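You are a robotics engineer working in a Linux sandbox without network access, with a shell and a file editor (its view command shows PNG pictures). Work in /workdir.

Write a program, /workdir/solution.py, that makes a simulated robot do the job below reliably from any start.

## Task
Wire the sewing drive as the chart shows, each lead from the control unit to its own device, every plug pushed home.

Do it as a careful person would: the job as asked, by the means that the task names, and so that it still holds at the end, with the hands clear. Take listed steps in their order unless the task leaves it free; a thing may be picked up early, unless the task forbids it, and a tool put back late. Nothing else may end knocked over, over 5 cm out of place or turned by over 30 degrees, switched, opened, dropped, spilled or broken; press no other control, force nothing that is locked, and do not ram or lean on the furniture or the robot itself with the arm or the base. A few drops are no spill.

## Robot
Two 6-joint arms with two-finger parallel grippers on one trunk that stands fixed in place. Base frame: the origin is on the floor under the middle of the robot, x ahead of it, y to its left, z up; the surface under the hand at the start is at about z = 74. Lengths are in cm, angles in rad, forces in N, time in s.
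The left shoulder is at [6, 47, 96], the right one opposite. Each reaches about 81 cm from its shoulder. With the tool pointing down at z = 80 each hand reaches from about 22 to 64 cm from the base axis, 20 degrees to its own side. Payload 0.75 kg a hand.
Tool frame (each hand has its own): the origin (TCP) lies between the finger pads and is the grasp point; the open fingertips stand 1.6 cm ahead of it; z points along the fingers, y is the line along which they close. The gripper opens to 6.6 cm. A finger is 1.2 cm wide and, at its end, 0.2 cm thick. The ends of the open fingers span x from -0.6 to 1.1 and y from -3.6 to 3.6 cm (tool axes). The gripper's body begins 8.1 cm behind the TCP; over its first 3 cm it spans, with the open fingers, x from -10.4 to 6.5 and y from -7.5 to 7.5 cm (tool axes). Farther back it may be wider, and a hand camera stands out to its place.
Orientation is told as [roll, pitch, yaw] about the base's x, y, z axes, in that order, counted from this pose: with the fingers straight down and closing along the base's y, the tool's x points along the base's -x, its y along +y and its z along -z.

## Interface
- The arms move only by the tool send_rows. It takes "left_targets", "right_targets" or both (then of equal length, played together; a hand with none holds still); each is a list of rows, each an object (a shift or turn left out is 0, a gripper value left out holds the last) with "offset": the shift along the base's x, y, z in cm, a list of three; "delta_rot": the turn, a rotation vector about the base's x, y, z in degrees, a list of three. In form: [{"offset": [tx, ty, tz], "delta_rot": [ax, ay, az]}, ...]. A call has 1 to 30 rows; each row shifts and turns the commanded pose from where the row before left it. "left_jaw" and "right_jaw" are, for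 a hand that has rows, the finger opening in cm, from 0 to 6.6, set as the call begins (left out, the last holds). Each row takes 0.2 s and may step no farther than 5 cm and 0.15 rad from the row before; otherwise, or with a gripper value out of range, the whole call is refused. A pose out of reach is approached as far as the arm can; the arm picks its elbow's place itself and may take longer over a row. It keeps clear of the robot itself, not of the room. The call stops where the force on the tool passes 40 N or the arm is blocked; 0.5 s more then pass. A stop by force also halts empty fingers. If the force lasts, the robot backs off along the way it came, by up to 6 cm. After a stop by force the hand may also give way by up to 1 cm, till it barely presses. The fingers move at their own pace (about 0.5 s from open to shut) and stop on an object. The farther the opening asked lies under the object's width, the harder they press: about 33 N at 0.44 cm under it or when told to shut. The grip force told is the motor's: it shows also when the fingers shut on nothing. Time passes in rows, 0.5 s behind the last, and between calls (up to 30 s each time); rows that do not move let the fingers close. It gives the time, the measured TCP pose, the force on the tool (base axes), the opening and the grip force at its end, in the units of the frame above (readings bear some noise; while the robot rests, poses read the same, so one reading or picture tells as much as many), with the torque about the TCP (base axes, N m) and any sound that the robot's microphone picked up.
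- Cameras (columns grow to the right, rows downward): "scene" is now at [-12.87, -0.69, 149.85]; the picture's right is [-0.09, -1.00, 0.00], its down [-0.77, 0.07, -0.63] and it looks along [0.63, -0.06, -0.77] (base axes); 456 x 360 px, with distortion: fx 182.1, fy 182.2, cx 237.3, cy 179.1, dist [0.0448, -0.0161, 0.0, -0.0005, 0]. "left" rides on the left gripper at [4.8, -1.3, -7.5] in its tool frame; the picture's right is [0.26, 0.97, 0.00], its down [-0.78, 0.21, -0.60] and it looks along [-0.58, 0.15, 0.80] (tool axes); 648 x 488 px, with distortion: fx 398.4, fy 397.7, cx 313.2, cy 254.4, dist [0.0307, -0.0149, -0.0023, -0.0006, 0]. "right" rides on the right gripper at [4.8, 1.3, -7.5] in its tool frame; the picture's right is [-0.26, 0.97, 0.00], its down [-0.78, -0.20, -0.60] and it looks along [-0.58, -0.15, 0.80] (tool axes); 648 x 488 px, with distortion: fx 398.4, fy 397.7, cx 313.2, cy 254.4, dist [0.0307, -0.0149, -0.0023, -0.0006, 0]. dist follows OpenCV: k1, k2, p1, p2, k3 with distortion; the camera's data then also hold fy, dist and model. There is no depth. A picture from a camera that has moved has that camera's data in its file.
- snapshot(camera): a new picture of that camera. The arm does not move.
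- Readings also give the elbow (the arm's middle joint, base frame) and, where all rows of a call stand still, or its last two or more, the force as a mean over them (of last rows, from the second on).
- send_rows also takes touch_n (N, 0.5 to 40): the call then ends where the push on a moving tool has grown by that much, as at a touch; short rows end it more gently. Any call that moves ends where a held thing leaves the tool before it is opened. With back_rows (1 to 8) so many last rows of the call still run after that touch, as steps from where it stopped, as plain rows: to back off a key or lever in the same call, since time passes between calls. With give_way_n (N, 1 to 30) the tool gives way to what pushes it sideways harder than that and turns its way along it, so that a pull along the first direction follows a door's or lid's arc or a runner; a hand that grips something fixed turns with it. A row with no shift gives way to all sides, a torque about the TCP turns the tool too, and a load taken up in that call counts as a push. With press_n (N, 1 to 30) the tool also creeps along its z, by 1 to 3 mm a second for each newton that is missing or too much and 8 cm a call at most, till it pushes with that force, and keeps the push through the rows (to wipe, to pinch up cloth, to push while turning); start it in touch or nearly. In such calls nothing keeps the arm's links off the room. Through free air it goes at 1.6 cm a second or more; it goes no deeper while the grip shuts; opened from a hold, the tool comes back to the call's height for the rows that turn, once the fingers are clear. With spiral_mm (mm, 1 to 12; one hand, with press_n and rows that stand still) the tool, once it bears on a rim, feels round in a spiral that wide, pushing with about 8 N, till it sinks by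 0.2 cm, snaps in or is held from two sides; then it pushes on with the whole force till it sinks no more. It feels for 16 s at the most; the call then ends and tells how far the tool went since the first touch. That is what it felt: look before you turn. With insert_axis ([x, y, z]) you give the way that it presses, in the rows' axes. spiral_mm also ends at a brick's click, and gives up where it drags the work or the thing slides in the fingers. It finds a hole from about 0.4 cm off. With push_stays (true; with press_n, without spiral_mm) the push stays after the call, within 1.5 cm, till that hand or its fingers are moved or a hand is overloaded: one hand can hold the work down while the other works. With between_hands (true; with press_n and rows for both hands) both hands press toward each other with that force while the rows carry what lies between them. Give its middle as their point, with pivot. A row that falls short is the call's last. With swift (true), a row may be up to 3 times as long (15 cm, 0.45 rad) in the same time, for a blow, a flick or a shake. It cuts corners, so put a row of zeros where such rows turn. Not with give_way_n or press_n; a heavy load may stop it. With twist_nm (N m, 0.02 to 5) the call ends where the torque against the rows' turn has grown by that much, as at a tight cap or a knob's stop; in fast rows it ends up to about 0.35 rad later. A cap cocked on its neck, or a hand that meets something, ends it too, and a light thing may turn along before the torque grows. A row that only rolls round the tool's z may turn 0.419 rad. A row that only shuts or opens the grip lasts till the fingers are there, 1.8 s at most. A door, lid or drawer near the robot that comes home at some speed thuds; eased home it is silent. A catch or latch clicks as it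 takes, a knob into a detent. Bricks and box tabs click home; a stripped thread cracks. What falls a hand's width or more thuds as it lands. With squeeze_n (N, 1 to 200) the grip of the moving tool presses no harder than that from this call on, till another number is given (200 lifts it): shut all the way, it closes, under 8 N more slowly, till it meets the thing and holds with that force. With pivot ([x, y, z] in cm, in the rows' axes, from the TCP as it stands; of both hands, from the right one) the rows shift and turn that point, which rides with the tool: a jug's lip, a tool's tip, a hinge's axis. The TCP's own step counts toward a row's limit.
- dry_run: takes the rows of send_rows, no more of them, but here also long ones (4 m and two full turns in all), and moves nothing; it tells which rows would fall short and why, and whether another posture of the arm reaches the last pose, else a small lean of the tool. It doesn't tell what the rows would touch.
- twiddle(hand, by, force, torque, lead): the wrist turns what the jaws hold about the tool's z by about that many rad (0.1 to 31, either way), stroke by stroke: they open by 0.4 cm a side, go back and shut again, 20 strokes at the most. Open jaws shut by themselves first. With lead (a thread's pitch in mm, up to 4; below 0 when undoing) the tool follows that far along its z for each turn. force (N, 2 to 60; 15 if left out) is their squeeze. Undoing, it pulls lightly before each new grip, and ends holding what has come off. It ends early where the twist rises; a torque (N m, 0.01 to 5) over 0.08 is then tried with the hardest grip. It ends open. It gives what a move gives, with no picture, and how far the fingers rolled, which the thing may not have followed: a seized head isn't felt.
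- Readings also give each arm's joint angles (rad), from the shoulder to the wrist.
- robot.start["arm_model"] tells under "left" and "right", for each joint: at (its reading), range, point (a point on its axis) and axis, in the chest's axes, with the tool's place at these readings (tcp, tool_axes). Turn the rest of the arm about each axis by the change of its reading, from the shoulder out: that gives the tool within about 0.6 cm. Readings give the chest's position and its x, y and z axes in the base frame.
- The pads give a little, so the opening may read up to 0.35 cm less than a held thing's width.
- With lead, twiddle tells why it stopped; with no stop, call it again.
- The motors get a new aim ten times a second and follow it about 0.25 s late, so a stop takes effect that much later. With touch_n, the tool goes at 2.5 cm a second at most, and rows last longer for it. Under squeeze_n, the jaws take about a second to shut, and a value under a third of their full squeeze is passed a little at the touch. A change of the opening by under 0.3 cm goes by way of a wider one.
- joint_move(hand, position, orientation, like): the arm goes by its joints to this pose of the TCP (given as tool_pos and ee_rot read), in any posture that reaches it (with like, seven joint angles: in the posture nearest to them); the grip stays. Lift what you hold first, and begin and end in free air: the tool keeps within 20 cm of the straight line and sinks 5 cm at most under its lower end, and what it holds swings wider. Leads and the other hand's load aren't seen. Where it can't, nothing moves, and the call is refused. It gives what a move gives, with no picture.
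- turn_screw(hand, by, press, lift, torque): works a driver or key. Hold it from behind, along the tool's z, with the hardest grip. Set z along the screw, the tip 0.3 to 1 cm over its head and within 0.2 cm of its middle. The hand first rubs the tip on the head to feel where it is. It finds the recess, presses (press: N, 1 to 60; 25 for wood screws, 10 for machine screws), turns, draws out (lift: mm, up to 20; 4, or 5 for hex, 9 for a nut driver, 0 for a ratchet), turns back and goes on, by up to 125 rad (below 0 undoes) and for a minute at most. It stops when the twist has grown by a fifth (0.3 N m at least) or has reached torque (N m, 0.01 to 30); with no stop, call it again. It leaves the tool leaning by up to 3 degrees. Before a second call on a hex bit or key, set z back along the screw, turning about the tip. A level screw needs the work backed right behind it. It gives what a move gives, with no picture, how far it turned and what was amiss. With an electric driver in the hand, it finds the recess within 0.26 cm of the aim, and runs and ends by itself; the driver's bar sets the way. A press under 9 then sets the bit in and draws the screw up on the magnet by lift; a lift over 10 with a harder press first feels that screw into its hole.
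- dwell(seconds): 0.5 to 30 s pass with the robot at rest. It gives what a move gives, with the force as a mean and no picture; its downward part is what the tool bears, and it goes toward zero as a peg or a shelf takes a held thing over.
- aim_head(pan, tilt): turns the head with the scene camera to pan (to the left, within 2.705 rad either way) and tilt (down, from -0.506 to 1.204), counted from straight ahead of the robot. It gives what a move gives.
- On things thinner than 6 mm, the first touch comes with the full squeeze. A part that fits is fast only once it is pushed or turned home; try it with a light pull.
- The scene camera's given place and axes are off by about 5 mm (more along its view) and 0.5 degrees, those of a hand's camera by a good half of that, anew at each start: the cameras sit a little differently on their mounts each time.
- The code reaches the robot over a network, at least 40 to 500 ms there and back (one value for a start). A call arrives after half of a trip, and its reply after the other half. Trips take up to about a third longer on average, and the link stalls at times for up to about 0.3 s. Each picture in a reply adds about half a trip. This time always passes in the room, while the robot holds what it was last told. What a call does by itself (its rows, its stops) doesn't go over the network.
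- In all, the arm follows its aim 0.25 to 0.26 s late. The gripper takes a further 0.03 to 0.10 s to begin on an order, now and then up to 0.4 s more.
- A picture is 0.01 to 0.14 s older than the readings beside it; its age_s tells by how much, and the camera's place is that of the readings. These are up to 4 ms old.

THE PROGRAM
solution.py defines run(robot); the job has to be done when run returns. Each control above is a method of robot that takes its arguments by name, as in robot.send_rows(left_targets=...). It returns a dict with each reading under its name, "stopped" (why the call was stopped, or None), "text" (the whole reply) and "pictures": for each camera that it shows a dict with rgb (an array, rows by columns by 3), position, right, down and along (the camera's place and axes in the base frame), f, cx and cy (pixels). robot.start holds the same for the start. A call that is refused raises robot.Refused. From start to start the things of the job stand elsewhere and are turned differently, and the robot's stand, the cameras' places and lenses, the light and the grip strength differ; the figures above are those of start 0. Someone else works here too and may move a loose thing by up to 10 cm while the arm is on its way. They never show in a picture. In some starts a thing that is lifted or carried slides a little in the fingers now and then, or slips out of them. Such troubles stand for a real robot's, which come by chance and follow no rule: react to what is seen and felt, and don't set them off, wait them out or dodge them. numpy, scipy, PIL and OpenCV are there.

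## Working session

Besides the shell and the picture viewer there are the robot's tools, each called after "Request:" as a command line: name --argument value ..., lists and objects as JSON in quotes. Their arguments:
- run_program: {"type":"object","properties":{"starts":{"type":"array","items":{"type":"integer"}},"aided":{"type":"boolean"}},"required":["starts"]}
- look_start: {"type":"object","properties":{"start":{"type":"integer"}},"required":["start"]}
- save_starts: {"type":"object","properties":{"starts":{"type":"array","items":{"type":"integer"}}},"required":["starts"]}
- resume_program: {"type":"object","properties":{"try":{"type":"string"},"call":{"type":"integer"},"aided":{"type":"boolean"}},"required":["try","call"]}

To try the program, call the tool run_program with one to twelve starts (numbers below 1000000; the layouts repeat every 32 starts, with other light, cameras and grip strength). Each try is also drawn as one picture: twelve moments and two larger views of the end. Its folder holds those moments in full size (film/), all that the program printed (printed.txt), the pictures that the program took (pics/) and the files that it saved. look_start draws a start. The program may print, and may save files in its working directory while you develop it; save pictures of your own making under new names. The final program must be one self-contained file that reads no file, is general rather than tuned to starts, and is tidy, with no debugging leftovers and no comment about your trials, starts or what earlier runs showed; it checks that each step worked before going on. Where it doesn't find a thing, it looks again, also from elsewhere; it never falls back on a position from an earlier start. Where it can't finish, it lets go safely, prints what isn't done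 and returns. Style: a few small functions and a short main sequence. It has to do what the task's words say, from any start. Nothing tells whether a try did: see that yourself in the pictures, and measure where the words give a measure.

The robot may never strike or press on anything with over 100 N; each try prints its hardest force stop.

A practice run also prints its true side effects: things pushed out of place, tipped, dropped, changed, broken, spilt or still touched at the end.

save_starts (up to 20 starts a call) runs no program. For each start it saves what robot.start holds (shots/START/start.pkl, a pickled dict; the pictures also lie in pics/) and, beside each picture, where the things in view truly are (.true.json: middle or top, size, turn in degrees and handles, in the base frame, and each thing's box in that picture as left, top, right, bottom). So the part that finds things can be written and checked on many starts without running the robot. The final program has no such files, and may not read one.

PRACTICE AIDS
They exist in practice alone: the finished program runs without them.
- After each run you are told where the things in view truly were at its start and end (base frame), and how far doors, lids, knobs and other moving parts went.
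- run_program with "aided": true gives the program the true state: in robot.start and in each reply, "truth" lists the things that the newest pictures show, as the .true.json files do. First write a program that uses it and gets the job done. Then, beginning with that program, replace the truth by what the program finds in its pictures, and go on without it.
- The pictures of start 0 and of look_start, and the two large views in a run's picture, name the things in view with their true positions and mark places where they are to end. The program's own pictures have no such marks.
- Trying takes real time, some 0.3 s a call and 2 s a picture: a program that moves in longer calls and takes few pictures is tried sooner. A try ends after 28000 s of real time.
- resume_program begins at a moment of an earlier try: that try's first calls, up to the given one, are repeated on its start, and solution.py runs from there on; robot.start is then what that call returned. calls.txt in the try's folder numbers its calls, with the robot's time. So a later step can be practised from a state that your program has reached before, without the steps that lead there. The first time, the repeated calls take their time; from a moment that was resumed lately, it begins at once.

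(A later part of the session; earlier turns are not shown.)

```bash
cd /workdir && cat src/g_work.py
```

```text
# ---------------------------------------------------------------- getting about and looking

# Poses for first looks at the drive, for the left arm: x, y, z and yaw, pitch, roll in degrees.
FIRST_LOOKS = [(-23, 12, 17, -28, 8, 0), (-25, 10, 21, -15, 20, 0), (-13, 13, 9, -25, 20, 0),
               (-16, 17, 14, 40, 10, 10), (-10, 30, 9, 0, 5, -10), (-16, 38, 16, -55, 0, 0)]
CHART_LOOKS = [(-20, 6, 22, -15, 35, 0), (-16, 14, 26, -35, 45, 0), (-24, 0, 28, 0, 40, 0)]


class Workplace:
    def __init__(self, robot):
        self.arms = [Arm(robot, name) for name in ("left", "right")]
        self.leads, self.parked = {}, set()
        self.table = Table(self.leads)
        self.planner = Planner(self.arms, self.table)
        self.chart_votes = np.zeros((len(CIRCUITS), len(COLOURS)))
        self.ajar = None   # a plug that sticks in its socket but is not home, and that socket
        self.doubted = []   # the sockets that have failed a closing check

    def travel(self, arm, goal, opening=None, load=NO_LOAD):
        """Takes the hand to goal, with the other hand out of the way."""
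        for other in self.arms:
            if other is not arm:
                self.park(other)
        self.parked.discard(arm)
        self.route(arm, goal, opening, load)

    def route(self, arm, goal, opening=None, load=NO_LOAD):
        """Goes up, across and down, by the first route that is clear."""
        start, routes = arm.tool(), []
        stride, lowest = (2.0, 11) if len(load) else (4.0, 8)
        width = arm.opening if opening is None else opening
        floor = min(0.8, *[clearance(T, width, self.leads, load) for T in (start, goal)]) - 0.15
        for back, height in product((0, 5, 10), (lowest, lowest + 3, lowest + 8)):
            up, over = [shifted(T, max(0, height - T[2, 3]) * Z) for T in (start, goal)]
            away, back_in = [shifted(T, -min(back, max(0, T[0, 3] + 22)) * X) for T in (up, over)]
            path = line(start, up, 2) + line(up, away, stride) + arm.swing(away, back_in, stride)
            path += line(back_in, over, stride) + line(over, goal, 1.5)
            path = [T for T, before in zip(path, [start] + path) if np.abs(gap(T, before)).max() > 1e-3] or [goal]
            worst = min(min(clearance(T, width, self.leads, load) for T in path) - floor, 3 * (arm.room(np.array(path)).min() + 0.1))
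            routes.append((worst, path))
            if worst > 0:
                break
        note('      route', len(routes), max(r[0] for r in routes)) if len(routes) > 8 else None
        arm.follow(max(routes, key=lambda r: r[0])[1], opening=opening)

    def park(self, arm):
        if arm not in self.parked:
            self.route(arm, tool_pose((-22, arm.base()[1, 3] + 44 * arm.side, 22)))
            self.parked.add(arm)

    def look_at_drive(self, arm, x, y, z, yaw, pitch, roll):
        goal = tool_pose((x, y * arm.side, z), *np.radians([yaw * arm.side, pitch, roll * arm.side]))
        if not arm.sightings:
            goal[:3, 3] = min(x, -22), goal[1, 3], max(z, 17)
        while arm.room(goal) < 0.1 and abs(goal[1, 3]) < 45:
            goal = shifted(goal, (-0.5, 2 * arm.side, 0))
        self.travel(arm, goal)
        view = arm.look()
        if arm.sightings and view.shares and not self.chart_is_read():
            self.read_chart(view)

    def get_bearings(self, arm):
        """Calibrates an arm on the drive, and reads the chart on the way."""
        for look in FIRST_LOOKS * 2:
            if len(arm.sightings) < len(FIRST_LOOKS):
                self.look_at_drive(arm, *look)
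        if len(arm.sightings) < 3:
            raise Trouble(f"the {arm.name} camera does not find the drive")

    def read_chart(self, view):
        """Finds the chart, which stands loose, and counts the colours that its rows show."""
        sighting = locate_camera(CHART_EDGES, view, np.diag([3.1, 4, 0.3, 0.02, 0.02, 0.04]) ** 2)
        note('chart at', sighting and gap(sighting[0], view.camera) * [1, 1, 1, 57, 57, 57])
        if sighting and abs(sighting[0][2, 3] - view.camera[2, 3]) < 1:
            spots = [[(0, u + du, v + dv) for u, du, dv in product(CHART_PLUGS, (-0.6, 0, 0.6), (-0.3, 0.3))] for v in CHART_ROWS]
            pixels, shown = view.project(apply(CHART, spots), sighting[0])
            self.chart_votes += np.array([(view.sample(view.shares[c], pixels) * shown).sum(1) for c in COLOURS]).T

    def chart_is_read(self):
        return (self.chart_votes[linear_sum_assignment(-self.chart_votes)] > 3).sum() >= len(CIRCUITS) - 1

    def assign_leads(self):
        for arm, look in product(self.arms, CHART_LOOKS):
            if not self.chart_is_read():
                self.look_at_drive(arm, *look)
        if not self.chart_is_read():
            raise Trouble("the chart cannot be read")
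        rows, columns = linear_sum_assignment(-self.chart_votes)
        note('chart', self.chart_votes[rows, columns], [COLOURS[c] for c in columns])
        self.leads.update({COLOURS[c]: Lead(COLOURS[c], CIRCUITS[r]) for r, c in zip(rows, columns)})

    def look_down(self, place, height=18.0, yaw=0.0, rather=None):
        """A picture of a place from as steeply above as an arm can get; None if neither gets there."""
        def awkwardness(option):
            arm, pitch, aside = option
            return pitch + 0.04 * aside + 0.3 * (arm is not (rather or self.arms[int(place[1] < arm.base()[1, 3])]))

        for arm, pitch, aside in sorted(product(self.arms, np.radians([-22, -12, 0, 12]), (0, 4, 8, 14)), key=awkwardness):
            goal = tool_pose((0, 0, height), yaw, pitch)
            camera = goal @ arm.mount()
            ray = camera[:3, 2] - 0.12 * camera[:3, 1]
            goal = shifted(goal, np.r_[place[:2], 0] - camera[:3, 3] + ray * camera[2, 3] / ray[2] + aside * arm.side * Y)
            if arm.room(goal) > 0.03 and clearance(goal, OPEN, self.leads) > 1:
                self.travel(arm, goal, OPEN)
                return arm.look()
        return None

    def look_at_table(self, place, height=18.0, yaw=0.0, rather=None):
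        view = self.look_down(place, height, yaw, rather)
        if view:
            self.table.update(view)

    def search(self, leads, near):
        """Looks over the table, from near outward and then from closer, till these leads' plugs are accounted for."""
        middle = self.arms[0].base()[1, 3]
        high = [((-13, middle + y), 21, 0) for y in (-44, -27, -9, 9, 27, 44)]
        low = [((x, y), 13, yaw) for y in np.arange(-48, 49, 12) for x, yaw in ((-6, 0), (-20, 0.6 * np.sign(y)))]
        for stations in (high, low):
            for place, height, yaw in sorted(stations, key=lambda s: np.linalg.norm(np.subtract(s[0], near[:2]))):
                missing = [lead for lead in leads if len(self.table.loose(lead)) < len(lead.empty_sockets())]
                if any(stations is high or self.table.shows_cable(lead, place) for lead in missing):
                    self.look_at_table(place, height, yaw)

    def job_on_table(self):
        """The next job, for a plug and a spot that have been seen since anything was last moved."""
        searched = False
        for _ in range(10):
            job = self.planner.next_job()
            if job is NO_JOB:
                if searched:
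                    break
                self.table.plugs, searched = [], True
                self.search(self.planner.begun() or self.leads.values(), self.arms[0].tool()[:3, 3])
            elif not self.table.is_fresh(job.grasp.plug):
                plug = job.grasp.plug
                self.look_at_table(plug.pose[:3, 3], rather=job.grasp.arm)
                self.table.forget(plug)
                self.search([self.leads[plug.colour]], plug.pose[:3, 3])
            elif job.spot is not None and covered(self.table.seen, job.spot, (-2, 2), (0, 2)) < 8 and not searched:
                self.look_at_table(job.spot[:3, 3], rather=job.grasp.arm)
            else:
                break
        return job

    def choose_job(self):
        """First a plug that is ajar; a lead whose second plug can't be got at is begun afresh."""
        job, self.ajar = self.planner.job_in_socket(*self.ajar, False) if self.ajar else NO_JOB, None
        if job is not NO_JOB:
            return job
        job = self.job_on_table()
        for lead in self.planner.begun() if job.cost > HOPELESS else ():
            y = lead.home.pop()
            afresh = self.planner.job_in_socket(Plug(lead.colour, home_pose(y), 1.0), y, True)
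            if afresh is not NO_JOB:
                return afresh
            lead.home.add(y)
        return job

    def inspect(self, lead, y, view, slack):
        """Notes whether a socket's plug is home within this slack, ajar or missing; in doubt it looks again."""
        home, shape, found = home_pose(y), lead.shape, []
        for yaw in (None, 0.0, 0.5 * np.sign(y + 0.1)):
            view = view if yaw is None else self.look_down((-3, y), 14, yaw)
            if view and view.project(apply(home, shape.body))[1].mean() > 0.5:
                seen = fit_plug(view, lead.colour, shape, home, (1.0, 0.08, 0.08, 0.3 if shape.round else 0.05, 0.05, 0.05),
                                [(-out, 0, 0, 0, 0, 0) for out in np.arange(0, shape.tip, 0.6)])
                note('home fit', lead.colour, y, seen.score, gap(seen.pose, home) * [1, 1, 1, 57, 57, 57], truth_gap(seen))
                if seen.score > 0.4 and np.linalg.norm(gap(seen.pose, home)[1:3]) < 0.5:
                    found.append(seen)
                    if np.mean([home[0, 3] - plug.pose[0, 3] for plug in found]) < (slack if len(found) > 1 else slack / 2):
                        lead.home.add(y)
                        return view
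                    if len(found) > 1:
                        break
        lead.home.discard(y)
        self.ajar = (found[-1], y) if found else None
        return view

    def all_still_home(self):
        view = None
        for y, lead in sorted((y, lead) for lead in self.leads.values() for y in lead.home):
            view = self.inspect(lead, y, view, 0.2 + 0.1 * self.doubted.count(y))
            if y not in lead.home:
                self.doubted.append(y)
                return False
        return True

    def undone(self):
        return [f"the {lead.colour} lead is not in the {lead.place_name(y)}"
                for lead in self.leads.values() for y in lead.empty_sockets()]


# ---------------------------------------------------------------- handling a plug

SLIDES = [(x, 0, z, 0, pitch, 0) for x, z, pitch in
          [(0.6, 0, 0), (-0.6, 0, 0), (0, -0.5, 0), (0, 0.5, 0), (0, 0, 0.3), (0, 0, -0.3), (-1.2, 0, 0), (1.2, 0, 0)]]
# Shifts along y and z with which a socket is tried.
AIMS = [(0, 0), (0, 0), (0, 0.17), (0, -0.17), (0.17, 0), (-0.17, 0)]


class Errand:
    """One job under way. hold is the tool's pose in the frame of the plug between the fingers."""

    def __init__(self, place, job):
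        self.place, self.job, self.arm = place, job, job.grasp.arm
        self.lead = place.leads[job.grasp.plug.colour]
        self.colour, self.shape = self.lead.colour, self.lead.shape
        self.hold = job.grasp.hold
        self.sideways = on_its_side(job.grasp.plug.pose, self.shape)
        self.plugged = job.grasp.plug.pose[2, 3] > SOCKET_Z - 0.7   # whether the plug's tip is in a socket
        self.snapped = False
        self.refuge = None   # a spot where the plug can be laid down again

    def perform(self):
        job = self.job
        self.pick_up()
        if self.plugged:
            self.check_hold()
            if job.spot is None and self.drive(home_pose(job.socket), 1):
                return self.let_go()
            self.pull_out(home_pose(job.socket))
        else:
            self.draw_out()
        if job.socket is None or self.sideways:
            return self.put_down(job.spot if job.socket is None else self.refuge)
        if job.spot is not None:
            self.hoist()
        self.seat()

    def plug(self):
        return self.arm.tool() @ inverse(self.hold)

    def refuge_at(self, frame):
        self.refuge = upright(frame)
        self.refuge[:3, 3] = np.clip(frame[0, 3], -20, -9), frame[1, 3], self.shape.half_height

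    def sight_plug(self):
        """The plug under the open fingers, seen from close by."""
        view, plug, slides = self.arm.look(), self.job.grasp.plug, [(0,) * 6] + SLIDES[:2]
        seen = fit_plug(view, self.colour, self.shape, plug.pose, (0.4, 0.4, 0.12, 0.08, 0.05, 0.15), slides)
        if seen.score < 0.6:   # it may be propped up by a cable
            propped = fit_plug(view, self.colour, self.shape, shifted(plug.pose, 0.25 * Z), (0.6, 0.6, 0.4, 0.3, 0.2, 0.25), slides)
            note('propped', seen.score, propped.score)
            seen = propped if propped.score > seen.score + 0.1 else seen
        note('hover fit', seen.score, gap(seen.pose, plug.pose) * [1, 1, 1, 57, 57, 57], truth_gap(seen))
        if seen.score < 0.35:
            raise Trouble(f"the {self.colour} plug is no longer where it was seen")
        if is_reversed(view, seen):
            self.place.table.trust(Plug(self.colour, seen.pose @ pose(axes=turn(np.pi * Z)), 1.0))
            raise Trouble(f"the {self.colour} plug points the other way")
        return seen.pose

    def pick_up(self):
        arm, grasp, shape = self.arm, self.job.grasp, self.shape
        self.place.travel(arm, shifted(upright(grasp.plug.pose) @ self.hold, 2.8 * Z), grasp.opening)
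        frame = upright(self.sight_plug())
        frame[2, 3] = max(standing(grasp.plug.pose, shape)[1], frame[2, 3] - 0.15)
        goal = frame @ self.hold
        arm.go(shifted(goal, 1.3 * Z))
        arm.glide(shifted(goal, 1.3 * Z), goal, 0.45)
        note('down', gap(arm.tool(), goal) * [1, 1, 1, 57, 57, 57])
        arm.grip(0)
        note('width', arm.opening)
        on_body = abs(grasp.along) < BODY_END
        if not any(-0.4 < arm.opening - 2 * size < 0.15 for size in ((shape.half_width, shape.half_height) if on_body else (THIN,))):
            raise Trouble(f"the fingers did not close on the {self.colour} plug alone")
        if on_body and not shape.round:
            self.sideways = arm.opening < shape.half_width + shape.half_height
        reached = inverse(frame) @ arm.tool()
        self.hold = nudged(reached, -gap(reached, self.hold) * [0, 1, 0, 1, 0, 1])

    def draw_out(self):
        """Slides the plug back from under a cable that crosses it."""
        arm, length = self.arm, BODY_END + self.shape.tip - self.job.grasp.along + 2.5
        self.refuge_at(self.plug())
        for distance in (length, length - 2) if self.job.grasp.crossed else ():
            goal = shifted(arm.tool(), 0.4 * Z - distance * self.plug()[:3, 0])
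            if arm.room(goal) > -0.02 and clearance(goal, arm.opening, self.place.leads) > 0.2:
                return arm.go(goal, 0.8)

    def check_hold(self):
        """Sees how the plug sits between the fingers now."""
        view, expected = self.arm.look(), self.plug()
        seen = fit_plug(view, self.colour, self.shape, expected, (0.15, 0.06, 0.1, 0.02, 0.05, 0.02))
        if seen.score < 0.7 or apart(seen.pose, expected) > 0.25:
            slid = fit_plug(view, self.colour, self.shape, expected, (0.8, 0.06, 0.6, 0.02, 0.3, 0.02), [(0,) * 6] + SLIDES)
            seen = slid if slid.score > seen.score + 0.05 else seen
        note('hold fit', view.located, seen.score, gap(inverse(expected) @ seen.pose, np.eye(4)) * [1, 1, 1, 57, 57, 57], truth_gap(seen), self.arm.opening)
        if seen.score < 0.3 or is_reversed(view, seen):
            raise Trouble(f"the {self.colour} plug is not seen between the fingers as it should be")
        self.hold = inverse(seen.pose) @ self.arm.tool()

    def check_grip(self):
        if not self.arm.holds():
            raise Trouble(f"the {self.colour} plug has slipped out of the fingers")

    def carry(self, tool):
        self.place.travel(self.arm, tool, load=apply(inverse(self.hold), np.concatenate(whole(self.shape))))
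        self.check_grip()

    def hoist(self):
        """Lifts the whole lead out from among the others and lays its other plug down on top of them."""
        arm, spot, here = self.arm, self.job.spot, self.plug()[:3, 3]
        here[0] = np.clip(here[0], -17, -11)
        for start in np.linspace(here, spot[:3, 3], 6):
            way = way_to_hoist(arm, self.shape, self.hold, start, spot)
            if arm.room(way).min() > 0.05:
                break
        self.place.table.lose(self.lead)
        note('hoist', [brief(T) + ' pitch %d' % np.degrees(np.arccos(-T[2, 2])) for T in way], arm.room(way))
        self.carry(way[0])
        note(peek('up', self))
        for tool, stride in ((way[1], 2.0), (way[1], 2.0), (way[2], 1.2)):
            arm.go(tool, stride)
            self.check_grip()
            note(peek('on', self))

    def let_go(self):
        """Opens just enough, then draws the fingers away along themselves and upward."""
        arm, opening = self.arm, min(OPEN, max(self.arm.opening, 1.3) + 1.0)
        for _ in range(3):
            arm.grip(opening)
            if arm.opening > opening - 0.25:
                break
        tool = arm.tool()
        arm.go(shifted(tool, 1.5 * Z - 3 * tool[:3, 2]), 1.0)

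    def put_down(self, spot):
        hold = self.job.grasp.hold
        ways = [way_down(self.arm, spot, hold, sideways, self.place.leads) for sideways in (self.sideways, False)]
        goal = next((tool for tool in ways if tool is not None), shifted(spot @ hold, 0.5 * Z))
        self.carry(shifted(goal, 1.5 * Z))
        self.arm.go(goal, 0.8)
        self.let_go()

    def entry(self):
        way = way_into(self.arm, self.lead, self.job.socket, self.hold, self.place.leads, 0.0)
        if way is None:
            raise Trouble(f"the {self.colour} plug sits too awkwardly in the fingers")
        return way[1]

    def seat(self):
        """Brings the plug to its socket and pushes it home."""
        def before(distance):
            return shifted(home, -(self.shape.tip + distance) * X) @ self.hold

        arm, home = self.arm, self.entry()
        self.carry(shifted(before(4.5), 3 * Z))
        self.refuge_at(shifted(home, -11 * X))
        self.check_hold()
        for dy, dz in AIMS:
            home = shifted(self.entry(), (0, dy, dz))
            arm.go(before(4.2))
            arm.go(before(2.2), 0.7)
            self.check_hold()
            arm.follow([before(1.7)], learning=0.7)
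            arm.glide(before(1.7), before(0.5), 0.3)
            arm.glide(before(0.5), before(0.14), 0.18)
            note('at rim', gap(arm.tool(), before(0.14)) * [1, 1, 1, 57, 57, 57], 'room', arm.room(arm.tool()), arm.force)
            self.plugged = True
            if self.drive(home, 1):
                return self.let_go()
            self.pull_out(home)
        raise Trouble(f"the {self.colour} plug does not go into the {self.lead.place_name(self.job.socket)}")

    def drive(self, home, way):
        """Pushes the plug in (way 1) or pulls it out (way -1), harder only while it rests; true once it has snapped in.

        A snap that comes with a stop does not count, since the robot then backs off with the plug.
        """
        arm, force, stops, off = self.arm, 2.0, 0, gap(self.plug(), home)
        for _ in range(60):
            depth = off[0] + self.shape.tip
            aim = nudged(home, off * np.r_[1, [0.5 * (depth > 0.5)] * 5])
            stopped = arm.push(shifted(aim, way * (0.08 + 0.25 * ramp(force, 6, 2)) * X) @ self.hold, way * force)
            moved, off = way * (self.plug()[0, 3] - aim[0, 3]), gap(self.plug(), home)
            note('  push' if way > 0 else '  pull', force, off * [1, 1, 1, 57, 57, 57], arm.force, stopped and 'stopped', 'snap' in arm.reply['text'])
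            force = max(2.0, force + (-3 if stopped else np.clip(2.5 - 25 * moved, -3, 2.5)))
            stops += bool(stopped)
            self.snapped = way > 0 and not stopped and "snap" in arm.reply["text"]
            through = off[0] > 0.6 if way > 0 else off[0] < -self.shape.tip - 0.2
            if self.snapped or through or stops > 3 or force > (26 if depth > 0.2 else 11) or np.hypot(*off[1:3]) > 0.7:
                break
        arm.relax()
        return self.snapped

    def pull_out(self, home):
        self.check_hold()
        self.drive(home, -1)
        if self.plug()[0, 3] - home[0, 3] > 0.4 - self.shape.tip:
            raise Trouble(f"the {self.colour} plug does not come out of its socket")
        self.arm.go(shifted(home, -(self.shape.tip + 2) * X) @ self.hold, 0.7)
        self.plugged = False
        self.refuge_at(shifted(home, -11 * X))

    def give_up(self):
        """Lays down what the hand may still hold, and lifts the hand away."""
        for _ in range(2):
            self.arm.relax()
            if self.arm.holds() and self.refuge is not None and not self.plugged:
                try:
                    return self.put_down(self.refuge)
                except Trouble as trouble:
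                    print(trouble)
        self.let_go()


# ---------------------------------------------------------------- the job

def carry_out(place, job):
    errand, table, plug = Errand(place, job), place.table, job.grasp.plug
    note('JOB', errand.arm.name, plug.colour, 'cost %.1f grasp %.1f' % (job.cost, job.grasp.cost), job.grasp.along, 'pitch %d' % np.degrees(job.grasp.pitch), 'back' * job.grasp.posture[2], 'lean %.1f' % job.grasp.posture[3], 'crossed' * int(job.grasp.crossed), 'side' * int(errand.sideways), 'from', brief(plug.pose), 'spot', job.spot is not None and brief(job.spot), 'to', job.socket)
    place.planner.in_hand = errand.lead if job.socket is None else None
    table.forget(plug)
    table.disturb()
    try:
        errand.perform()
    except Trouble as trouble:
        print(trouble)
        note('TROUBLE', trouble)
        place.planner.failed.append(job.grasp)
        errand.give_up()
    if errand.refuge is not None:
        table.cables[plug.colour][:] = False
    if errand.plugged:
        place.inspect(errand.lead, job.socket, errand.arm.look(), 0.35 if errand.snapped else -np.inf)
    seated = job.socket in errand.lead.home
    note('HOME', plug.colour, job.socket, peek('done', errand)) if seated else None
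    if errand.lead.empty_sockets() and not place.ajar:
        near = (job.spot if seated and job.spot is not None else errand.arm.tool())[:3, 3]
        place.look_at_table(near)
        place.search([errand.lead], near)


def wire_all(place):
    for _ in range(45):
        try:
            if not place.undone() and place.all_still_home():
                return
            job = place.choose_job()
            if job is NO_JOB:
                return
            carry_out(place, job)
        except Trouble as trouble:
            print(trouble)
            note('TROUBLE outside', trouble)


def run(robot):
    cv2.setNumThreads(1)
    place = Workplace(robot)
    try:
        for arm in place.arms:
            place.get_bearings(arm)
        place.assign_leads()
        place.search(place.leads.values(), place.arms[1].tool()[:3, 3])
        wire_all(place)
        for arm in place.arms:
            place.park(arm)
    except Trouble as trouble:
        print(trouble)
    note(peek('end', None))
    print("\n".join(place.undone()) or ("all plugs are home" if place.leads else "nothing is wired"))
```

```bash
cd /workdir && cat src/b_rig.py src/c_view.py
```

```text
# ---------------------------------------------------------------- the drive's parts

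SOCKET_Z = 3.2
PLATE = (1.405, 1.11)   # half width and height of a socket's plate
HOLES = {"jack": (0.36,), "flat": (0.76, 0.28), "square": (0.65, 0.445), "barrel": (0.315,)}
Box = namedtuple("Box", "y half_width height dark")
Circuit = namedtuple("Circuit", "name kind unit_y device")
CONTROL_UNIT = Box(0.0, 11.35, 7.43, True)
CIRCUITS = [   # in the order of the chart's rows
    Circuit("pedal", "jack", 8.4, Box(37.0, 4.1, 6.37, True)),
    Circuit("motor", "flat", 4.2, Box(22.5, 4.9, 6.3, False)),
    Circuit("panel", "square", 0.0, Box(-20.0, 4.6, 6.35, False)),
    Circuit("needle", "jack", -4.2, Box(-30.5, 2.68, 6.3, False)),
    Circuit("lamp", "barrel", -8.4, Box(-39.5, 2.8, 6.33, True)),
]
BOXES = [CONTROL_UNIT] + [c.device for c in CIRCUITS]
BOX_DEPTH = 5.0
CHART = pose((7.7, -4.57, 0.6), turn(np.radians(30) * Y))
CHART_ROWS = 23.5 - 3.735 * np.arange(5)
CHART_PLUGS = (7.15, -5.35)
TABLE_EDGE_X = -28.0


def outline(y, z, half_y, half_z, bright_outside, slack, sides="lrtb", step=0.35, trim=0.15):
    """Points on a rectangle in the plane x = 0; a row is place, tangent, bright side, slack."""
    rows = []
    for side in sides:
        out = {"l": Y, "r": -Y, "t": Z, "b": -Z}[side]
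        along, reach, half = (Z, half_y, half_z) if side in "lr" else (Y, half_z, half_y)
        for s in np.linspace(trim - half, half - trim, max(2, int(2 * half / step))):
            place = y * Y + z * Z + reach * out + s * along
            rows.append(np.r_[place, along, out if bright_outside else -out, slack])
    return rows


def socket_edges(y, kind, dark_box):
    rows = outline(y, SOCKET_Z, *PLATE, not dark_box, 0.01 if dark_box else 0.02)
    hole = HOLES[kind]
    if len(hole) == 2:
        return rows + outline(y, SOCKET_Z, *hole, True, 0.01, step=0.2, trim=0.1)
    spokes = [turn(a * X) @ Y for a in np.arange(12) * np.pi / 6]
    return rows + [np.r_[y * Y + SOCKET_Z * Z + hole[0] * s, np.cross(X, s), s, 0.01] for s in spokes]


def chart_edges():
    rows = outline(13.88, 16.0, 5.45, 9.7, True, 0.03, "lb", 0.7, 0.7)
    rows += outline(0.05, 15.0, 21.0, 15.0, False, 0.05, "lr", 1.5, 0.7)
    for v in CHART_ROWS:
        rows += outline(13.88, v + 1.85, 5.45, 0.85, True, 0.03, "r", 0.6)
        rows += outline(-12.9, v, 6.35, 1.57, True, 0.03, "tbr", 1.0, 0.7)
        rows += outline(0.9, v, 5.0, 0.37, True, 0.04, "b", 0.7, 0.7)
        for u in CHART_PLUGS:
            rows += outline(u, v, 1.25, 0.85, True, 0.04, "tb", 0.6, 0.35)
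    rows, axes = np.array(rows), CHART[:3, :3].T
    return np.c_[apply(CHART, rows[:, :3]), rows[:, 3:6] @ axes, rows[:, 6:9] @ axes, rows[:, 9]]


def drive_edges():
    rows = []
    for c in CIRCUITS:
        rows += socket_edges(c.unit_y, c.kind, True) + socket_edges(c.device.y, c.kind, c.device.dark)
    for b in BOXES:
        foot = 0.2 if b.dark else 0.31
        rows += outline(b.y, (b.height + foot) / 2, b.half_width, (b.height - foot) / 2, b.dark, 0.06, "lrb", 0.6, 0.4)
        rows += outline(b.y, b.height / 2, b.half_width, b.height / 2 - 0.12, True, 0.1, "t", 0.8, 0.4)
    return np.array(rows)


DRIVE_EDGES, CHART_EDGES = drive_edges(), chart_edges()

# One finger as convex parts in the tool frame, y counted outward from its pad.
FINGER = [
    np.array([(-0.62, 0, 1.65), (0.62, 0, 1.65), (-0.62, 0.25, 1.65), (0.62, 0.25, 1.65),
              (-1.25, 0, -3), (-1.25, 2.0, -3), (1.8, 0, -3), (1.8, 2.0, -3),
              (-1.8, 0, -7), (-1.8, 3, -7), (2.0, 0.2, -5.5), (2.0, 2.3, -5.5)]),
    np.array([(1.9 + 0.95 * np.cos(a), y, -4.9 + 0.95 * np.sin(a))
              for a in np.arange(12) * np.pi / 6 for y in (0.5, 2.5)]
             + [(2, 0.9, -6.6), (1, 3.2, -6.6), (2, 3.2, -6.6)]),
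]


def block(low, high, step=1.2):
    """Points on the faces of a box."""
    points = np.array(list(product(*[np.linspace(a, b, int((b - a) / step) + 2) for a, b in zip(low, high)])))
    return points[((points == low) | (points == high)).any(1)]


# The rest of the hand in the tool frame: its rail, its camera, the housing opposite that, and the wrist.
HAND = np.concatenate([block((-2.5, -7.5, -11), (3, 7.5, -8.1)), block((3, -3, -12), (7, 3, -7)),
                       block((-10.4, -2.2, -14.5), (-2.5, 2.2, -9)), block((-3, -3, -21), (3, 3, -11), 2.5)])
HAND_CORNERS = np.c_[HAND, np.ones(len(HAND))][ConvexHull(HAND).vertices]
FINGER_POINTS = np.concatenate([s * FINGER[0][:4] + (1 - s) * FINGER[0][[4, 6, 5, 7]] for s in np.linspace(0.2, 0.8, 4)]
                               + FINGER)
# What stands on the bench, each as its lowest and highest corner: the boxes, the treadle, the motor,
# the sensor's knob, the lamp's neck and head, and the leaning chart in steps.
FIXTURES = [((0, b.y - b.half_width, 0), (BOX_DEPTH + 0.5, b.y + b.half_width, b.height + 0.1)) for b in BOXES] + [
    ((0, 32.5, 0), (24, 41.5, 7)), ((5, 14, 0), (16, 32, 11.5)), ((0.4, -32.6, 0), (4.6, -28.4, 9.6)),
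    ((1.6, -40.4, 0), (3.4, -38.6, 24)), ((4, -43, 14), (20, -31, 26)),
] + [((5.6 + 0.577 * z, -30, z), (40, 21, z + 4)) for z in range(0, 28, 4)]


# ---------------------------------------------------------------- pictures

def slopes_of(image):
    return np.stack([cv2.Sobel(image, -1, 1, 0), cv2.Sobel(image, -1, 0, 1)], -1) / 8


class View:
    """A hand camera's picture with the camera's pose and the part that the fingers hide."""

    def __init__(self, picture, camera, mount, opening, margin=4):
        self.rgb, self.camera, self.mount, self.opening = picture["rgb"], camera, mount, opening
        self.f = picture["f"]
        self.focal = np.array([self.f, picture.get("fy", self.f)])
        self.centre = np.array([picture["cx"], picture["cy"]])
        self.dist = picture.get("dist", np.zeros(5))
        self.hidden = np.zeros(self.rgb.shape[:2], np.float32)
        for side in (1, -1):
            for part in FINGER:
                self.hide(apply(inverse(mount), (part + opening / 2 * Y) * [1, side, 1]), margin)
        grey = cv2.cvtColor(self.rgb, cv2.COLOR_RGB2GRAY).astype(np.float32)
        sharp, level = cv2.GaussianBlur(grey, (0, 0), 0.9), cv2.GaussianBlur(grey, (0, 0), 2.5) + 25
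        self.slopes = np.dstack([slopes_of(sharp), level])

    def pixels(self, seen):
        """Pixels of points given in the camera's frame."""
        flat = np.clip(seen[..., :2] / np.maximum(seen[..., 2:], 0.3), -1.6, 1.6)
        x, y = flat[..., 0], flat[..., 1]
        k1, k2, p1, p2, k3 = self.dist
        r2 = np.minimum(x * x + y * y, 1.5)
        grow = 1 + r2 * (k1 + r2 * (k2 + r2 * k3))
        bent = np.stack([x * grow + 2 * p1 * x * y + p2 * (r2 + 2 * x * x),
                         y * grow + p1 * (r2 + 2 * y * y) + 2 * p2 * x * y], -1)
        return bent * self.focal + self.centre

    def hide(self, corners, margin):
        """Marks as hidden the convex body with these corners (camera frame)."""
        points = np.concatenate([(s * corners[:, None] + (1 - s) * corners).reshape(-1, 3) for s in (0, 0.2, 0.5)])
        points = points[(points[:, 2] > 0.8) & (np.abs(points[:, :2]).max(1) < 1.6 * points[:, 2])]
        if len(points):
            hull = cv2.convexHull(self.pixels(points).round().astype(np.int32))
            cv2.fillConvexPoly(self.hidden, hull, 1)
            cv2.polylines(self.hidden, [hull], True, 1, 2 * margin)

    @staticmethod
    def sample(image, pixels, outside=0):
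        grid = pixels.astype(np.float32).reshape(len(pixels), -1, 2)
        values = cv2.remap(image, grid, None, cv2.INTER_LINEAR, borderValue=(outside,) * 4)
        return values.reshape(pixels.shape[:-1] + image.shape[2:])

    def project(self, points, camera=None):
        """The pixels at which these places of the bench appear, and whether they are in sight."""
        seen = apply(inverse(self.camera if camera is None else camera), points)
        pixels = np.where(seen[..., 2:] > 2, self.pixels(seen), -9)
        return pixels, self.sample(self.hidden, pixels, 1) < 0.01

    def edges_in_picture(self, edges, camera):
        """Each edge point in the camera's frame, its pixel, and the picture's normal there."""
        axes = camera[:3, :3]
        seen = apply(inverse(camera), edges[:, :3])
        at = self.pixels(seen)
        normal = unit(self.pixels(seen + 0.02 * edges[:, 3:6] @ axes) - at)[:, ::-1] * [1, -1]
        side = ((self.pixels(seen + 0.02 * edges[:, 6:9] @ axes) - at) * normal).sum(1)
        return seen, at, normal * np.sign(side)[:, None]


def fit_edges(view, camera, edges_from, slopes, expected, stiffness, gates):
    """Moves the camera's pose till a model's edges lie on the picture's.

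    slopes holds the x and y slopes of an image and the level that they are measured against.
    The pose is drawn toward the expected one. Returns the pose, the information that the
    picture gives on it, and how well each edge point was matched.
    """
    for gate in gates:
        edges = edges_from(camera)
        if len(edges) < 8:
            return camera, np.zeros((6, 6)), np.zeros(1)
        seen, at, normal = view.edges_in_picture(edges, camera)
        offsets = np.arange(-2 * gate - 2, 2 * gate + 2.1, 0.5)
        probes = at[:, None] + offsets[:, None] * normal[:, None]
        gx, gy, level = np.moveaxis(view.sample(slopes, probes), -1, 0)
        across, along = gx * normal[:, :1] + gy * normal[:, 1:], gx * normal[:, 1:] - gy * normal[:, :1]
        strength = np.sqrt(np.clip((across / (level + 1e-3) - 0.006) / 0.04, 0, 1))
        strength *= (np.abs(along) < 0.5 * across) & (view.sample(view.hidden, probes, 1) < 0.5)
        strength = strength[:, 1:-1] * (across[:, 1:-1] >= across[:, :-2]) * (across[:, 1:-1] > across[:, 2:])
        i, j = np.arange(len(at)), (strength * np.exp(-0.5 * (offsets[1:-1] / gate) ** 2)).argmax(1)
        before, top, after = across[i, j], across[i, j + 1], across[i, j + 2]
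        off = offsets[j + 1] + 0.25 * np.clip((after - before) / np.maximum(2 * top - before - after, 1e-6), -1, 1)

        axes, depth = camera[:3, :3], seen[:, 2:]
        pull = view.f / depth * np.c_[normal, -(normal * seen[:, :2] / depth).sum(1)] @ axes.T
        J = np.c_[-pull, np.cross(pull, seen @ axes.T)]
        slack = np.hypot(0.4, edges[:, 9] * view.f / depth[:, 0])
        step, astray = np.zeros(6), gap(camera, expected)
        for _ in range(4):
            trust = strength[i, j] / (1 + ((off - J @ step) / np.maximum(gate / 2, slack)) ** 2) ** 2
            weight = trust / (2 * np.maximum(slack, gate / 3)) ** 2
            information = J.T @ (J * weight[:, None])
            step = np.linalg.solve(information + stiffness, J.T @ (weight * off) - stiffness @ astray)
        camera = nudged(camera, step)
    return camera, information, strength[i, j] * np.exp(-0.5 * ((off - J @ step) / (slack + 0.3)) ** 2)


def behind_boxes(points, eye):
    ray = eye - points + 1e-9
    hidden = np.zeros(points.shape[:-1], bool)
    for b in BOXES:
        near = (np.array([0, b.y - b.half_width - 0.3, 0]) - points) / ray
        far = (np.array([BOX_DEPTH + 0.5, b.y + b.half_width + 0.3, b.height + 0.4]) - points) / ray
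        hidden |= np.minimum(near, far).max(-1) < np.maximum(near, far).min(-1)
    return hidden & (points[..., 0] > 1)


def in_view(model, view, camera):
    edges = model[view.project(model[:, :3], camera)[1]]
    return edges[~behind_boxes(edges[:, :3], camera[:3, 3])]


def search_model(model, view, cameras, reach):
    """Tries these camera poses, each swung by up to reach pixels; returns the best matches."""
    gx, gy, level = np.moveaxis(view.slopes, -1, 0)
    strength = np.sqrt(np.clip((np.hypot(gx, gy) / level - 0.008) / 0.05, 0, 1)) * (1 - view.hidden)
    direction, k, layers = np.arctan2(gy, gx), reach // 4, []
    for angle in np.arange(16) * np.pi / 8:
        layer = cv2.dilate(strength * (np.cos(direction - angle) > 0.93), np.ones((5, 5), np.uint8))
        layer = cv2.GaussianBlur(layer, (0, 0), 2)[::4, ::4]
        layers.append(np.pad(layer - cv2.blur(layer, (15, 15)), k + 1))
    windows = np.lib.stride_tricks.sliding_window_view(np.array(layers), (2 * k + 1, 2 * k + 1), axis=(1, 2))
    found = []
    for camera in cameras:
        edges = model[~behind_boxes(model[:, :3], camera[:3, 3])]
        seen, at, normal = view.edges_in_picture(edges, camera)
        inside = (seen[:, 2] > 2) & (at > 0).all(1) & (at < np.array(view.hidden.shape[::-1]) - 4).all(1)
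        if inside.sum() < 20:
            continue
        layer = np.round(np.arctan2(normal[inside, 1], normal[inside, 0]) * 8 / np.pi).astype(int) % 16
        column, row = np.round(at[inside] / 4).astype(int).T + 1
        score = windows[layer, row, column].sum(0)
        middle = np.median(at[inside], axis=0) - view.centre
        swing = 4 * (np.array(np.unravel_index(score.argmax(), score.shape))[::-1] - k)
        rays = unit(np.array([[*(middle + swing), view.f], [*middle, view.f]]))
        found.append((score.max(), camera @ pose(axes=turn(np.cross(*rays)))))
    return [camera for _, camera in sorted(found, key=lambda f: -f[0])[:5]]


def locate_camera(model, view, spread):
    """The camera's true pose from a model's edges in its picture, or None.

    spread is the covariance of the pose that the view was given.
    """
    shift, swing = np.sqrt(np.diag(spread)[:3]), np.sqrt(np.diag(spread)[3:].max())
    starts = [view.camera]
    if shift.max() > 0.15 or swing > 0.008:
        steps = [np.arange(-round(s / 2), round(s / 2) + 1) * 4.0 for s in shift[:2]]
        rolls = np.arange(-round(swing * 40), round(swing * 40) + 1) * 0.06
        depths = (-1, 0, 1) if 0.4 < shift.max() < 3 else (0,)
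        trials = [shifted(view.camera, (x, y, 0)) @ pose(d * Z, turn(roll * Z))
                  for x in steps[0] for y in steps[1] for d in depths for roll in rolls]
        starts += search_model(model, view, trials, int(np.clip(1500 * swing + 40 * shift.max(), 24, 96)))
    stiffness = np.linalg.inv(4 * spread + np.diag([0.1] * 3 + [0.004] * 3) ** 2)
    fits = [fit_edges(view, start, lambda c: in_view(model, view, c), view.slopes, view.camera, stiffness,
                      (8, 6, 4, 3, 2, 1.5, 1.2, 1.2)) for start in starts]
    camera, information, match = max(fits, key=lambda fit: fit[2].sum())
    points, share = (150, 0.65) if shift.max() > 3 else (30, 0.5) if len(starts) > 1 else (13, 0.5)
    return (camera, information) if match.sum() > points and match.mean() > share else None
```

```bash
cd /workdir && cat src/ce_plugs.py src/e_table.py
```

```text
# ---------------------------------------------------------------- plugs

COLOURS = ("yellow", "red", "green", "blue", "white")
# A plug's frame lies in the middle of its body, x toward its tip.
BODY_END = 1.5
Shape = namedtuple("Shape", "half_width half_height tip round body")
Plug = namedtuple("Plug", "colour pose score")


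def rod(*rings, sides=8):
    """Corners of a body along x; each ring is its place and its half width across the flats."""
    angles = (np.arange(sides) + 0.5) * 2 * np.pi / sides
    return np.array([(x, r * np.cos(a), r * np.sin(a)) for x, flats in rings
                     for r in [flats / np.cos(np.pi / sides)] for a in angles])


def rounded_block(half, radius):
    corners = np.array(list(product((-1, 1), repeat=3))) * (np.array(half) - radius)
    bulges = radius * unit(np.array([d for d in product((-1.0, 0.0, 1.0), repeat=3) if any(d)]))
    points = (corners[:, None] + bulges).reshape(-1, 3)
    return points[ConvexHull(points).vertices]


ROUND_BODY = rod((-1.49, 0.7), (-1.45, 0.74), (1.45, 0.74), (1.49, 0.7))
FLAT_BODY = rounded_block((1.495, 0.993, 0.7), 0.2)
BOOT = rod((-BODY_END, 0.425), (-2.47, 0.285), sides=16)
SHAPES = {"jack": Shape(0.75, 0.75, 3.0, True, ROUND_BODY), "barrel": Shape(0.75, 0.75, 0.95, True, ROUND_BODY),
          "flat": Shape(1.0, 0.7, 0.9, False, FLAT_BODY), "square": Shape(1.0, 0.7, 1.3, False, FLAT_BODY)}

CELL = 0.15
TABLE_CORNER = np.array([TABLE_EDGE_X - 6, -75.0])
TABLE_GRID = np.dstack([*np.meshgrid(np.arange(TABLE_CORNER[0], 6, CELL), np.arange(TABLE_CORNER[1], 75, CELL),
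                                     indexing="ij")])
TABLE_GRID = np.dstack([TABLE_GRID, np.full(TABLE_GRID.shape[:2], 0.6)])


def wood_colour(view):
    """The table's colour in this picture, or None where too little of it shows."""
    grid = TABLE_GRID[::6, ::6]
    pixels, shown = view.project(grid)
    colours = view.sample(view.rgb, pixels)[shown & (grid[..., 0] < -1)].astype(float)
    red, green, blue = colours.T
    colours = colours[(red > 1.1 * green) & (red < 1.6 * green) & (blue > 0.4 * green) & (blue < 0.85 * green)]
    return np.median(colours, axis=0) if len(colours) > 100 else None


def colour_shares(rgb, wood):
    """How surely each pixel has each lead's colour, judged against the table's colour."""
    red, green, blue = np.moveaxis((cv2.GaussianBlur(rgb.astype(np.float32), (0, 0), 0.8) + 3) / np.float32(wood + 3), -1, 0)
    u, v = np.log(red / green), np.log(blue / green)
    lit = ramp(np.maximum(np.maximum(red, green), 0.7 * blue), 0.22, 0.32)
    return {"yellow": lit * ramp(-v, 0.22, 0.42) * ramp(np.abs(u + 0.04), 0.3, 0.2),
            "red": lit * ramp(u, 0.16, 0.34),
            "green": lit * ramp(-u - 0.66 * v, 0.18, 0.34) * ramp(-u, 0.2, 0.35),
            "blue": lit * ramp(v, 0.52, 0.66),
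            "white": ramp(v, 0.17, 0.28) * ramp(v, 0.62, 0.52) * ramp(np.abs(u + 0.66 * v), 0.2, 0.12)
            * ramp(blue, 0.9, 1.2)}


def shadow(corners, eye):
    """The outline that a convex body covers on the table's grid, seen from eye."""
    flat = eye[:2] + (corners[:, :2] - eye[:2]) * (eye[2] - TABLE_GRID[0, 0, 2]) / (eye[2] - corners[:, 2:])
    return cv2.convexHull(flat.astype(np.float32))[:, 0]


def plug_template(shape, lying, eye, half=26):
    """Weights round a plug that lies like this: positive on it, negative next to it."""
    def mask(corners):
        image = np.zeros((2 * half + 1, 2 * half + 1), np.uint8)
        outline_ = (shadow(apply(lying, corners), eye) - lying[:2, 3]) / CELL + half
        return cv2.fillConvexPoly(image, np.round(16 * outline_[:, ::-1]).astype(np.int32), 1, shift=4)
    body, boot = mask(shape.body * 0.95), mask(BOOT * [1, 0.8, 0.8])
    cable = mask(rod((-2.4, 0.3), (-3.4, 0.6)))
    ring = cv2.dilate(body | boot, cv2.getStructuringElement(cv2.MORPH_ELLIPSE, (7, 7)))
    weights = np.where(body, 1, np.where(boot, 2, -1.0 * ring * (1 - cable))).astype(np.float32)
    return weights / np.abs(weights).sum()


def match_plug(signal, cell, shape, eye, reach=10, half=26):
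    """The best way for a plug to lie near this cell of the table's grid, and its score."""
    patch = cv2.getRectSubPix(signal, (2 * (reach + half) + 1,) * 2, (float(cell[1]), float(cell[0])))
    postures = [(0, shape.half_height, 0)] + ([] if shape.round else [(np.pi / 2, shape.half_width, 0.06)])
    best = (-1, None)
    for (roll, height, doubt), yaw in product(postures, np.arange(36) * np.pi / 18):
        lying = pose(TABLE_GRID[cell] * [1, 1, 0] + height * Z, turn(yaw * Z) @ turn(roll * X))
        scores = cv2.matchTemplate(patch, plug_template(shape, lying, eye, half), cv2.TM_CCORR) - doubt
        if scores.max() > best[0]:
            off = CELL * (np.array(np.unravel_index(scores.argmax(), scores.shape)) - reach)
            best = (scores.max(), shifted(lying, (*off, 0)))
    return best


def detect_plugs(share, known, colour, shape, eye):
    """Plugs in one colour's share of the table's grid."""
    signal = ((2 * share - 1) * known).astype(np.float32)
    thickness = cv2.distanceTransform(cv2.morphologyEx((signal > 0).astype(np.uint8), cv2.MORPH_CLOSE, np.ones((2, 2))),
                                      cv2.DIST_L2, 5) * CELL
    thickness[thickness > 2] = 0
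    plugs = []
    for _ in range(6):
        cell = np.unravel_index(thickness.argmax(), thickness.shape)
        if thickness[cell] < 0.5:
            break
        score, lying = match_plug(signal, cell, shape, eye)
        cv2.circle(thickness, (int(cell[1]), int(cell[0])), 7, 0, -1)
        if score > 0.45 and all(np.linalg.norm(lying[:3, 3] - p.pose[:3, 3]) > 1.3 for p in plugs):
            plugs.append(Plug(colour, lying, score))
            covered = np.round((shadow(apply(lying, shape.body), eye) - TABLE_CORNER) / CELL).astype(np.int32)[:, ::-1]
            cv2.fillConvexPoly(thickness, covered, 0)
            cv2.fillConvexPoly(signal, covered, 0)
    return plugs


def silhouette(corners, eye):
    """Edge points round a convex body as seen from eye."""
    ahead = unit(corners.mean(0) - eye)
    across = unit(np.cross(ahead, np.eye(3)[np.abs(ahead).argmin()]))
    rays = corners - eye
    flat = np.c_[rays @ across, rays @ np.cross(ahead, across)] / (rays @ ahead)[:, None]
    rim = corners[cv2.convexHull(np.float32(1000 * flat), returnPoints=False)[:, 0]]
    sides = np.roll(rim, 1, axis=0) - rim
    counts = (np.linalg.norm(sides, axis=1) / 0.1).astype(int)
    side = np.repeat(np.arange(len(rim)), counts)
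    share = (np.arange(len(side)) - (np.cumsum(counts) - counts)[side] + 0.5) / counts[side]
    places = rim[side] + share[:, None] * sides[side]
    return np.c_[places, unit(sides[side]), unit(corners.mean(0) - places), np.full(len(side), 0.01)]


def behind(planes, points, eye):
    """Whether the ray from eye to each point meets the convex body with these faces."""
    start, speed = planes[:, :3] @ eye + planes[:, 3], (points - eye) @ planes[:, :3].T
    meets = -start / np.where(np.abs(speed) < 1e-9, 1e-9, speed)
    return np.where(speed < 0, meets, 0).max(1) < np.minimum(np.where(speed >= 0, meets, 9).min(1), 0.995)


def plug_edges(view, shape, camera):
    """A plug's outline in its own frame, less what the fingers hide."""
    eye = camera[:3, 3]
    body, boot = silhouette(shape.body, eye), silhouette(BOOT, eye)
    body = body[~behind(BOOT_FACES, eye + 2 * (body[:, :3] - eye), eye)]
    boot = boot[~behind(ConvexHull(1.05 * shape.body).equations, eye + 2 * (boot[:, :3] - eye), eye) & (np.abs(boot[:, 3]) > 0.5)]
    edges = np.r_[body, boot]
    in_tool = view.mount @ inverse(camera)
    for side, faces in product((1, -1), FINGER_FACES):
        points = apply(in_tool, np.r_[[eye], edges[:, :3]]) * [1, side, 1] - (view.opening / 2 + 0.08) * Y
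        edges = edges[~behind(faces, points[1:], points[0])]
    return edges


BOOT_FACES = ConvexHull(rod((-BODY_END, 0.5), (-4, 0.4))).equations
FINGER_FACES = [ConvexHull(part).equations for part in FINGER]


def fit_plug(view, colour, shape, expected, spread, tries=((0,) * 6,)):
    """The plug's pose on the bench from its outline, with the share of that outline that was seen.

    spread tells how far the pose may be off and tries where else to start, both in the plug's axes.
    """
    inward = slopes_of(cv2.GaussianBlur(view.shares[colour], (0, 0), 2))
    contrast = np.sqrt((slopes_of(cv2.GaussianBlur(view.rgb.astype(np.float32), (0, 0), 0.9)) ** 2).sum((2, 3)))
    steepness = np.hypot(inward[..., 0], inward[..., 1])
    slopes = np.dstack([inward * (contrast * ramp(steepness, 0.03, 0.08) / (steepness + 1e-6))[..., None], view.slopes[..., 2]])
    camera = inverse(expected) @ view.camera
    lever = np.eye(6)
    lever[:3, 3:] = np.cross(np.eye(3), camera[:3, 3]).T
    stiffness = np.linalg.inv(lever @ np.diag(np.square(spread)) @ lever.T)
    bare = copy(view)
    bare.hidden = np.zeros_like(view.hidden)
    pixel = view.f / np.linalg.norm(camera[:3, 3])
    gates = [max(1.2, pixel * g) for g in (0.3, 0.2, 0.14, 0.1, 0.06, 0.04, 0.03, 0.03)]
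    fits = [fit_edges(bare, inverse(nudged(np.eye(4), np.array(start, float))) @ camera, lambda c: plug_edges(view, shape, c),
                      slopes, camera, stiffness, gates) for start in tries]
    camera, _, match = max(fits, key=lambda fit: fit[2].sum() * fit[2].mean())
    return Plug(colour, view.camera @ inverse(camera), match.mean())


def is_reversed(view, plug):
    """Whether the lead's colour goes on beyond the end taken for the tip rather than the one taken for the boot."""
    beyond = np.linspace(2.0, 2.9, 10)[:, None] * X
    boot, tip = [view.sample(view.shares[plug.colour], view.project(apply(plug.pose, way * beyond))[0]).mean() for way in (-1, 1)]
    note('      ends', boot, tip)
    return tip > boot + 0.4


# ---------------------------------------------------------------- what lies on the table

class Lead:
    """A lead, the sockets that it belongs in (by their y), and those in which its plugs are home."""

    def __init__(self, colour, circuit):
        self.colour, self.circuit, self.shape = colour, circuit, SHAPES[circuit.kind]
        self.home = set()

    def empty_sockets(self):
        return [y for y in (self.circuit.unit_y, self.circuit.device.y) if y not in self.home]

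    def place_name(self, y):
        return f"{self.circuit.name} socket of the " + ("control unit" if y == self.circuit.unit_y else "device")


def home_pose(y, roll=0.0):
    return pose((-BODY_END, y, SOCKET_Z), turn(roll * X))


def upright(plug):
    """The frame at a plug with its x along the plug and its z straight up."""
    return pose(plug[:3, 3], turn(np.arctan2(plug[1, 0], plug[0, 0]) * Z))


def on_its_side(plug, shape):
    return not shape.round and abs(plug[2, 1]) > 0.7


def whole(shape):
    """Corners of a plug's parts: its body, its boot and its tip."""
    return [shape.body, BOOT, rod((BODY_END, 0.35), (BODY_END + shape.tip, 0.35))]


def cells_of(points):
    return np.round((points[..., :2] - TABLE_CORNER) / CELL).astype(np.int32)[..., ::-1]


def covered(image, frames, along, across, step=CELL):
    """The marked area of a map in two strips, on either side of the x axis of a frame or of a stack of them."""
    xs, ys = np.arange(*along, step), np.arange(*across, step)
    xs, ys = [grid.ravel() for grid in np.meshgrid(xs, np.r_[ys, -ys])]
    points = np.swapaxes(frames[..., [0, 1, 3]] @ np.array([xs, ys, np.ones_like(xs)]), -1, -2)
    values = View.sample(image, cells_of(points).reshape(-1, len(xs), 2))
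    return values.sum(1).reshape(frames.shape[:-2]) * step ** 2


class Table:
    """The loose plugs and the cables on the table, as the newest pictures have them."""

    def __init__(self, leads):
        self.leads = leads
        self.cables = {colour: np.zeros(TABLE_GRID.shape[:2], bool) for colour in COLOURS}
        self.plugs = []
        self.disturb()

    def disturb(self):
        """From now on, nothing counts as freshly seen."""
        self.fresh, self.seen = [], np.zeros(TABLE_GRID.shape[:2], np.float32)

    def is_fresh(self, plug):
        return any(plug is p for p in self.fresh)

    def forget(self, plug):
        self.plugs = [p for p in self.plugs if p is not plug]

    def lose(self, lead):
        self.plugs = [p for p in self.plugs if p.colour != lead.colour]

    def trust(self, plug):
        self.plugs.append(plug)
        self.fresh.append(plug)

    def loose(self, lead):
        return [p for p in self.plugs if p.colour == lead.colour]

    def shows_cable(self, lead, place):
        return (np.linalg.norm(TABLE_GRID[self.cables[lead.colour]][:, :2] - place, axis=1) < 10).sum() > 20

    def update(self, view):
        eye, camera = view.camera[:3, 3], inverse(view.camera)
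        for lead in self.leads.values():
            for y in lead.home:
                view.hide(apply(camera @ home_pose(y), np.r_[lead.shape.body, BOOT]), 3)
        rays = eye - TABLE_GRID
        pixels, known = view.project(TABLE_GRID)
        known &= (TABLE_GRID[..., 0] < -0.4) & (np.hypot(rays[..., 0], rays[..., 1]) < 1.5 * rays[..., 2])
        shares = {colour: view.sample(view.shares[colour], pixels) for colour in COLOURS}
        shares["white"] *= (TABLE_GRID[..., 0] > TABLE_EDGE_X + 0.8) & (np.abs(TABLE_GRID[..., 1]) < 60)
        anything = np.max(list(shares.values()), axis=0)
        for colour, lead in self.leads.items():
            share = shares[colour]
            if lead.empty_sockets():
                found = detect_plugs(share, known & (anything < share + 0.5), colour, lead.shape, eye)
                self.merge(lead, found, known)
                for plug, part in product(found, (1.08 * lead.shape.body, BOOT)):
                    cv2.fillConvexPoly(share, cells_of(shadow(apply(plug.pose, part), eye)), 0)
            self.cables[colour][known] = share[known] > 0.6
        for plug in self.plugs:   # a metal tip looks like white cable
            tip = rod((BODY_END, 0.6), (BODY_END + self.leads[plug.colour].shape.tip + 0.3, 0.6))
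            cv2.fillConvexPoly(self.cables["white"].view(np.uint8), cells_of(shadow(apply(plug.pose, tip), eye)), 0)
        self.seen[known] = 1

    def merge(self, lead, found, known):
        """Takes a picture's plugs of one lead in place of those that it should have shown."""
        def in_sight(plug):
            columns, rows = cells_of(apply(plug.pose, 1.3 * lead.shape.body)).T
            return known[np.clip(rows, 0, len(known) - 1), np.clip(columns, 0, known.shape[1] - 1)].all()

        old = [p for p in self.loose(lead)
               if not in_sight(p) or (self.is_fresh(p) and any(apart(p.pose, f.pose) < 1.5 for f in found))]
        self.fresh += found
        kept = []
        for plug in sorted(found + old, key=lambda p: -p.score - 0.25 * self.is_fresh(p)):
            if all(apart(plug.pose, p.pose) > 1.5 for p in kept):
                kept.append(plug)
        self.lose(lead)
        self.plugs += kept[:len(lead.empty_sockets())]

    def crowd(self, but):
        """Maps of the cables and of the loose plugs, without this one plug or this whole lead."""
        cables = np.any([self.cables[c] for c, lead in self.leads.items() if lead is not but], axis=0).astype(np.float32)
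        plugs = np.zeros_like(cables)
        for plug in self.plugs:
            lead = self.leads[plug.colour]
            for part in whole(lead.shape) if plug is not but and lead is not but else ():
                cv2.fillConvexPoly(plugs, cv2.convexHull(cells_of(apply(plug.pose, part))), 1)
        return cables, plugs
```

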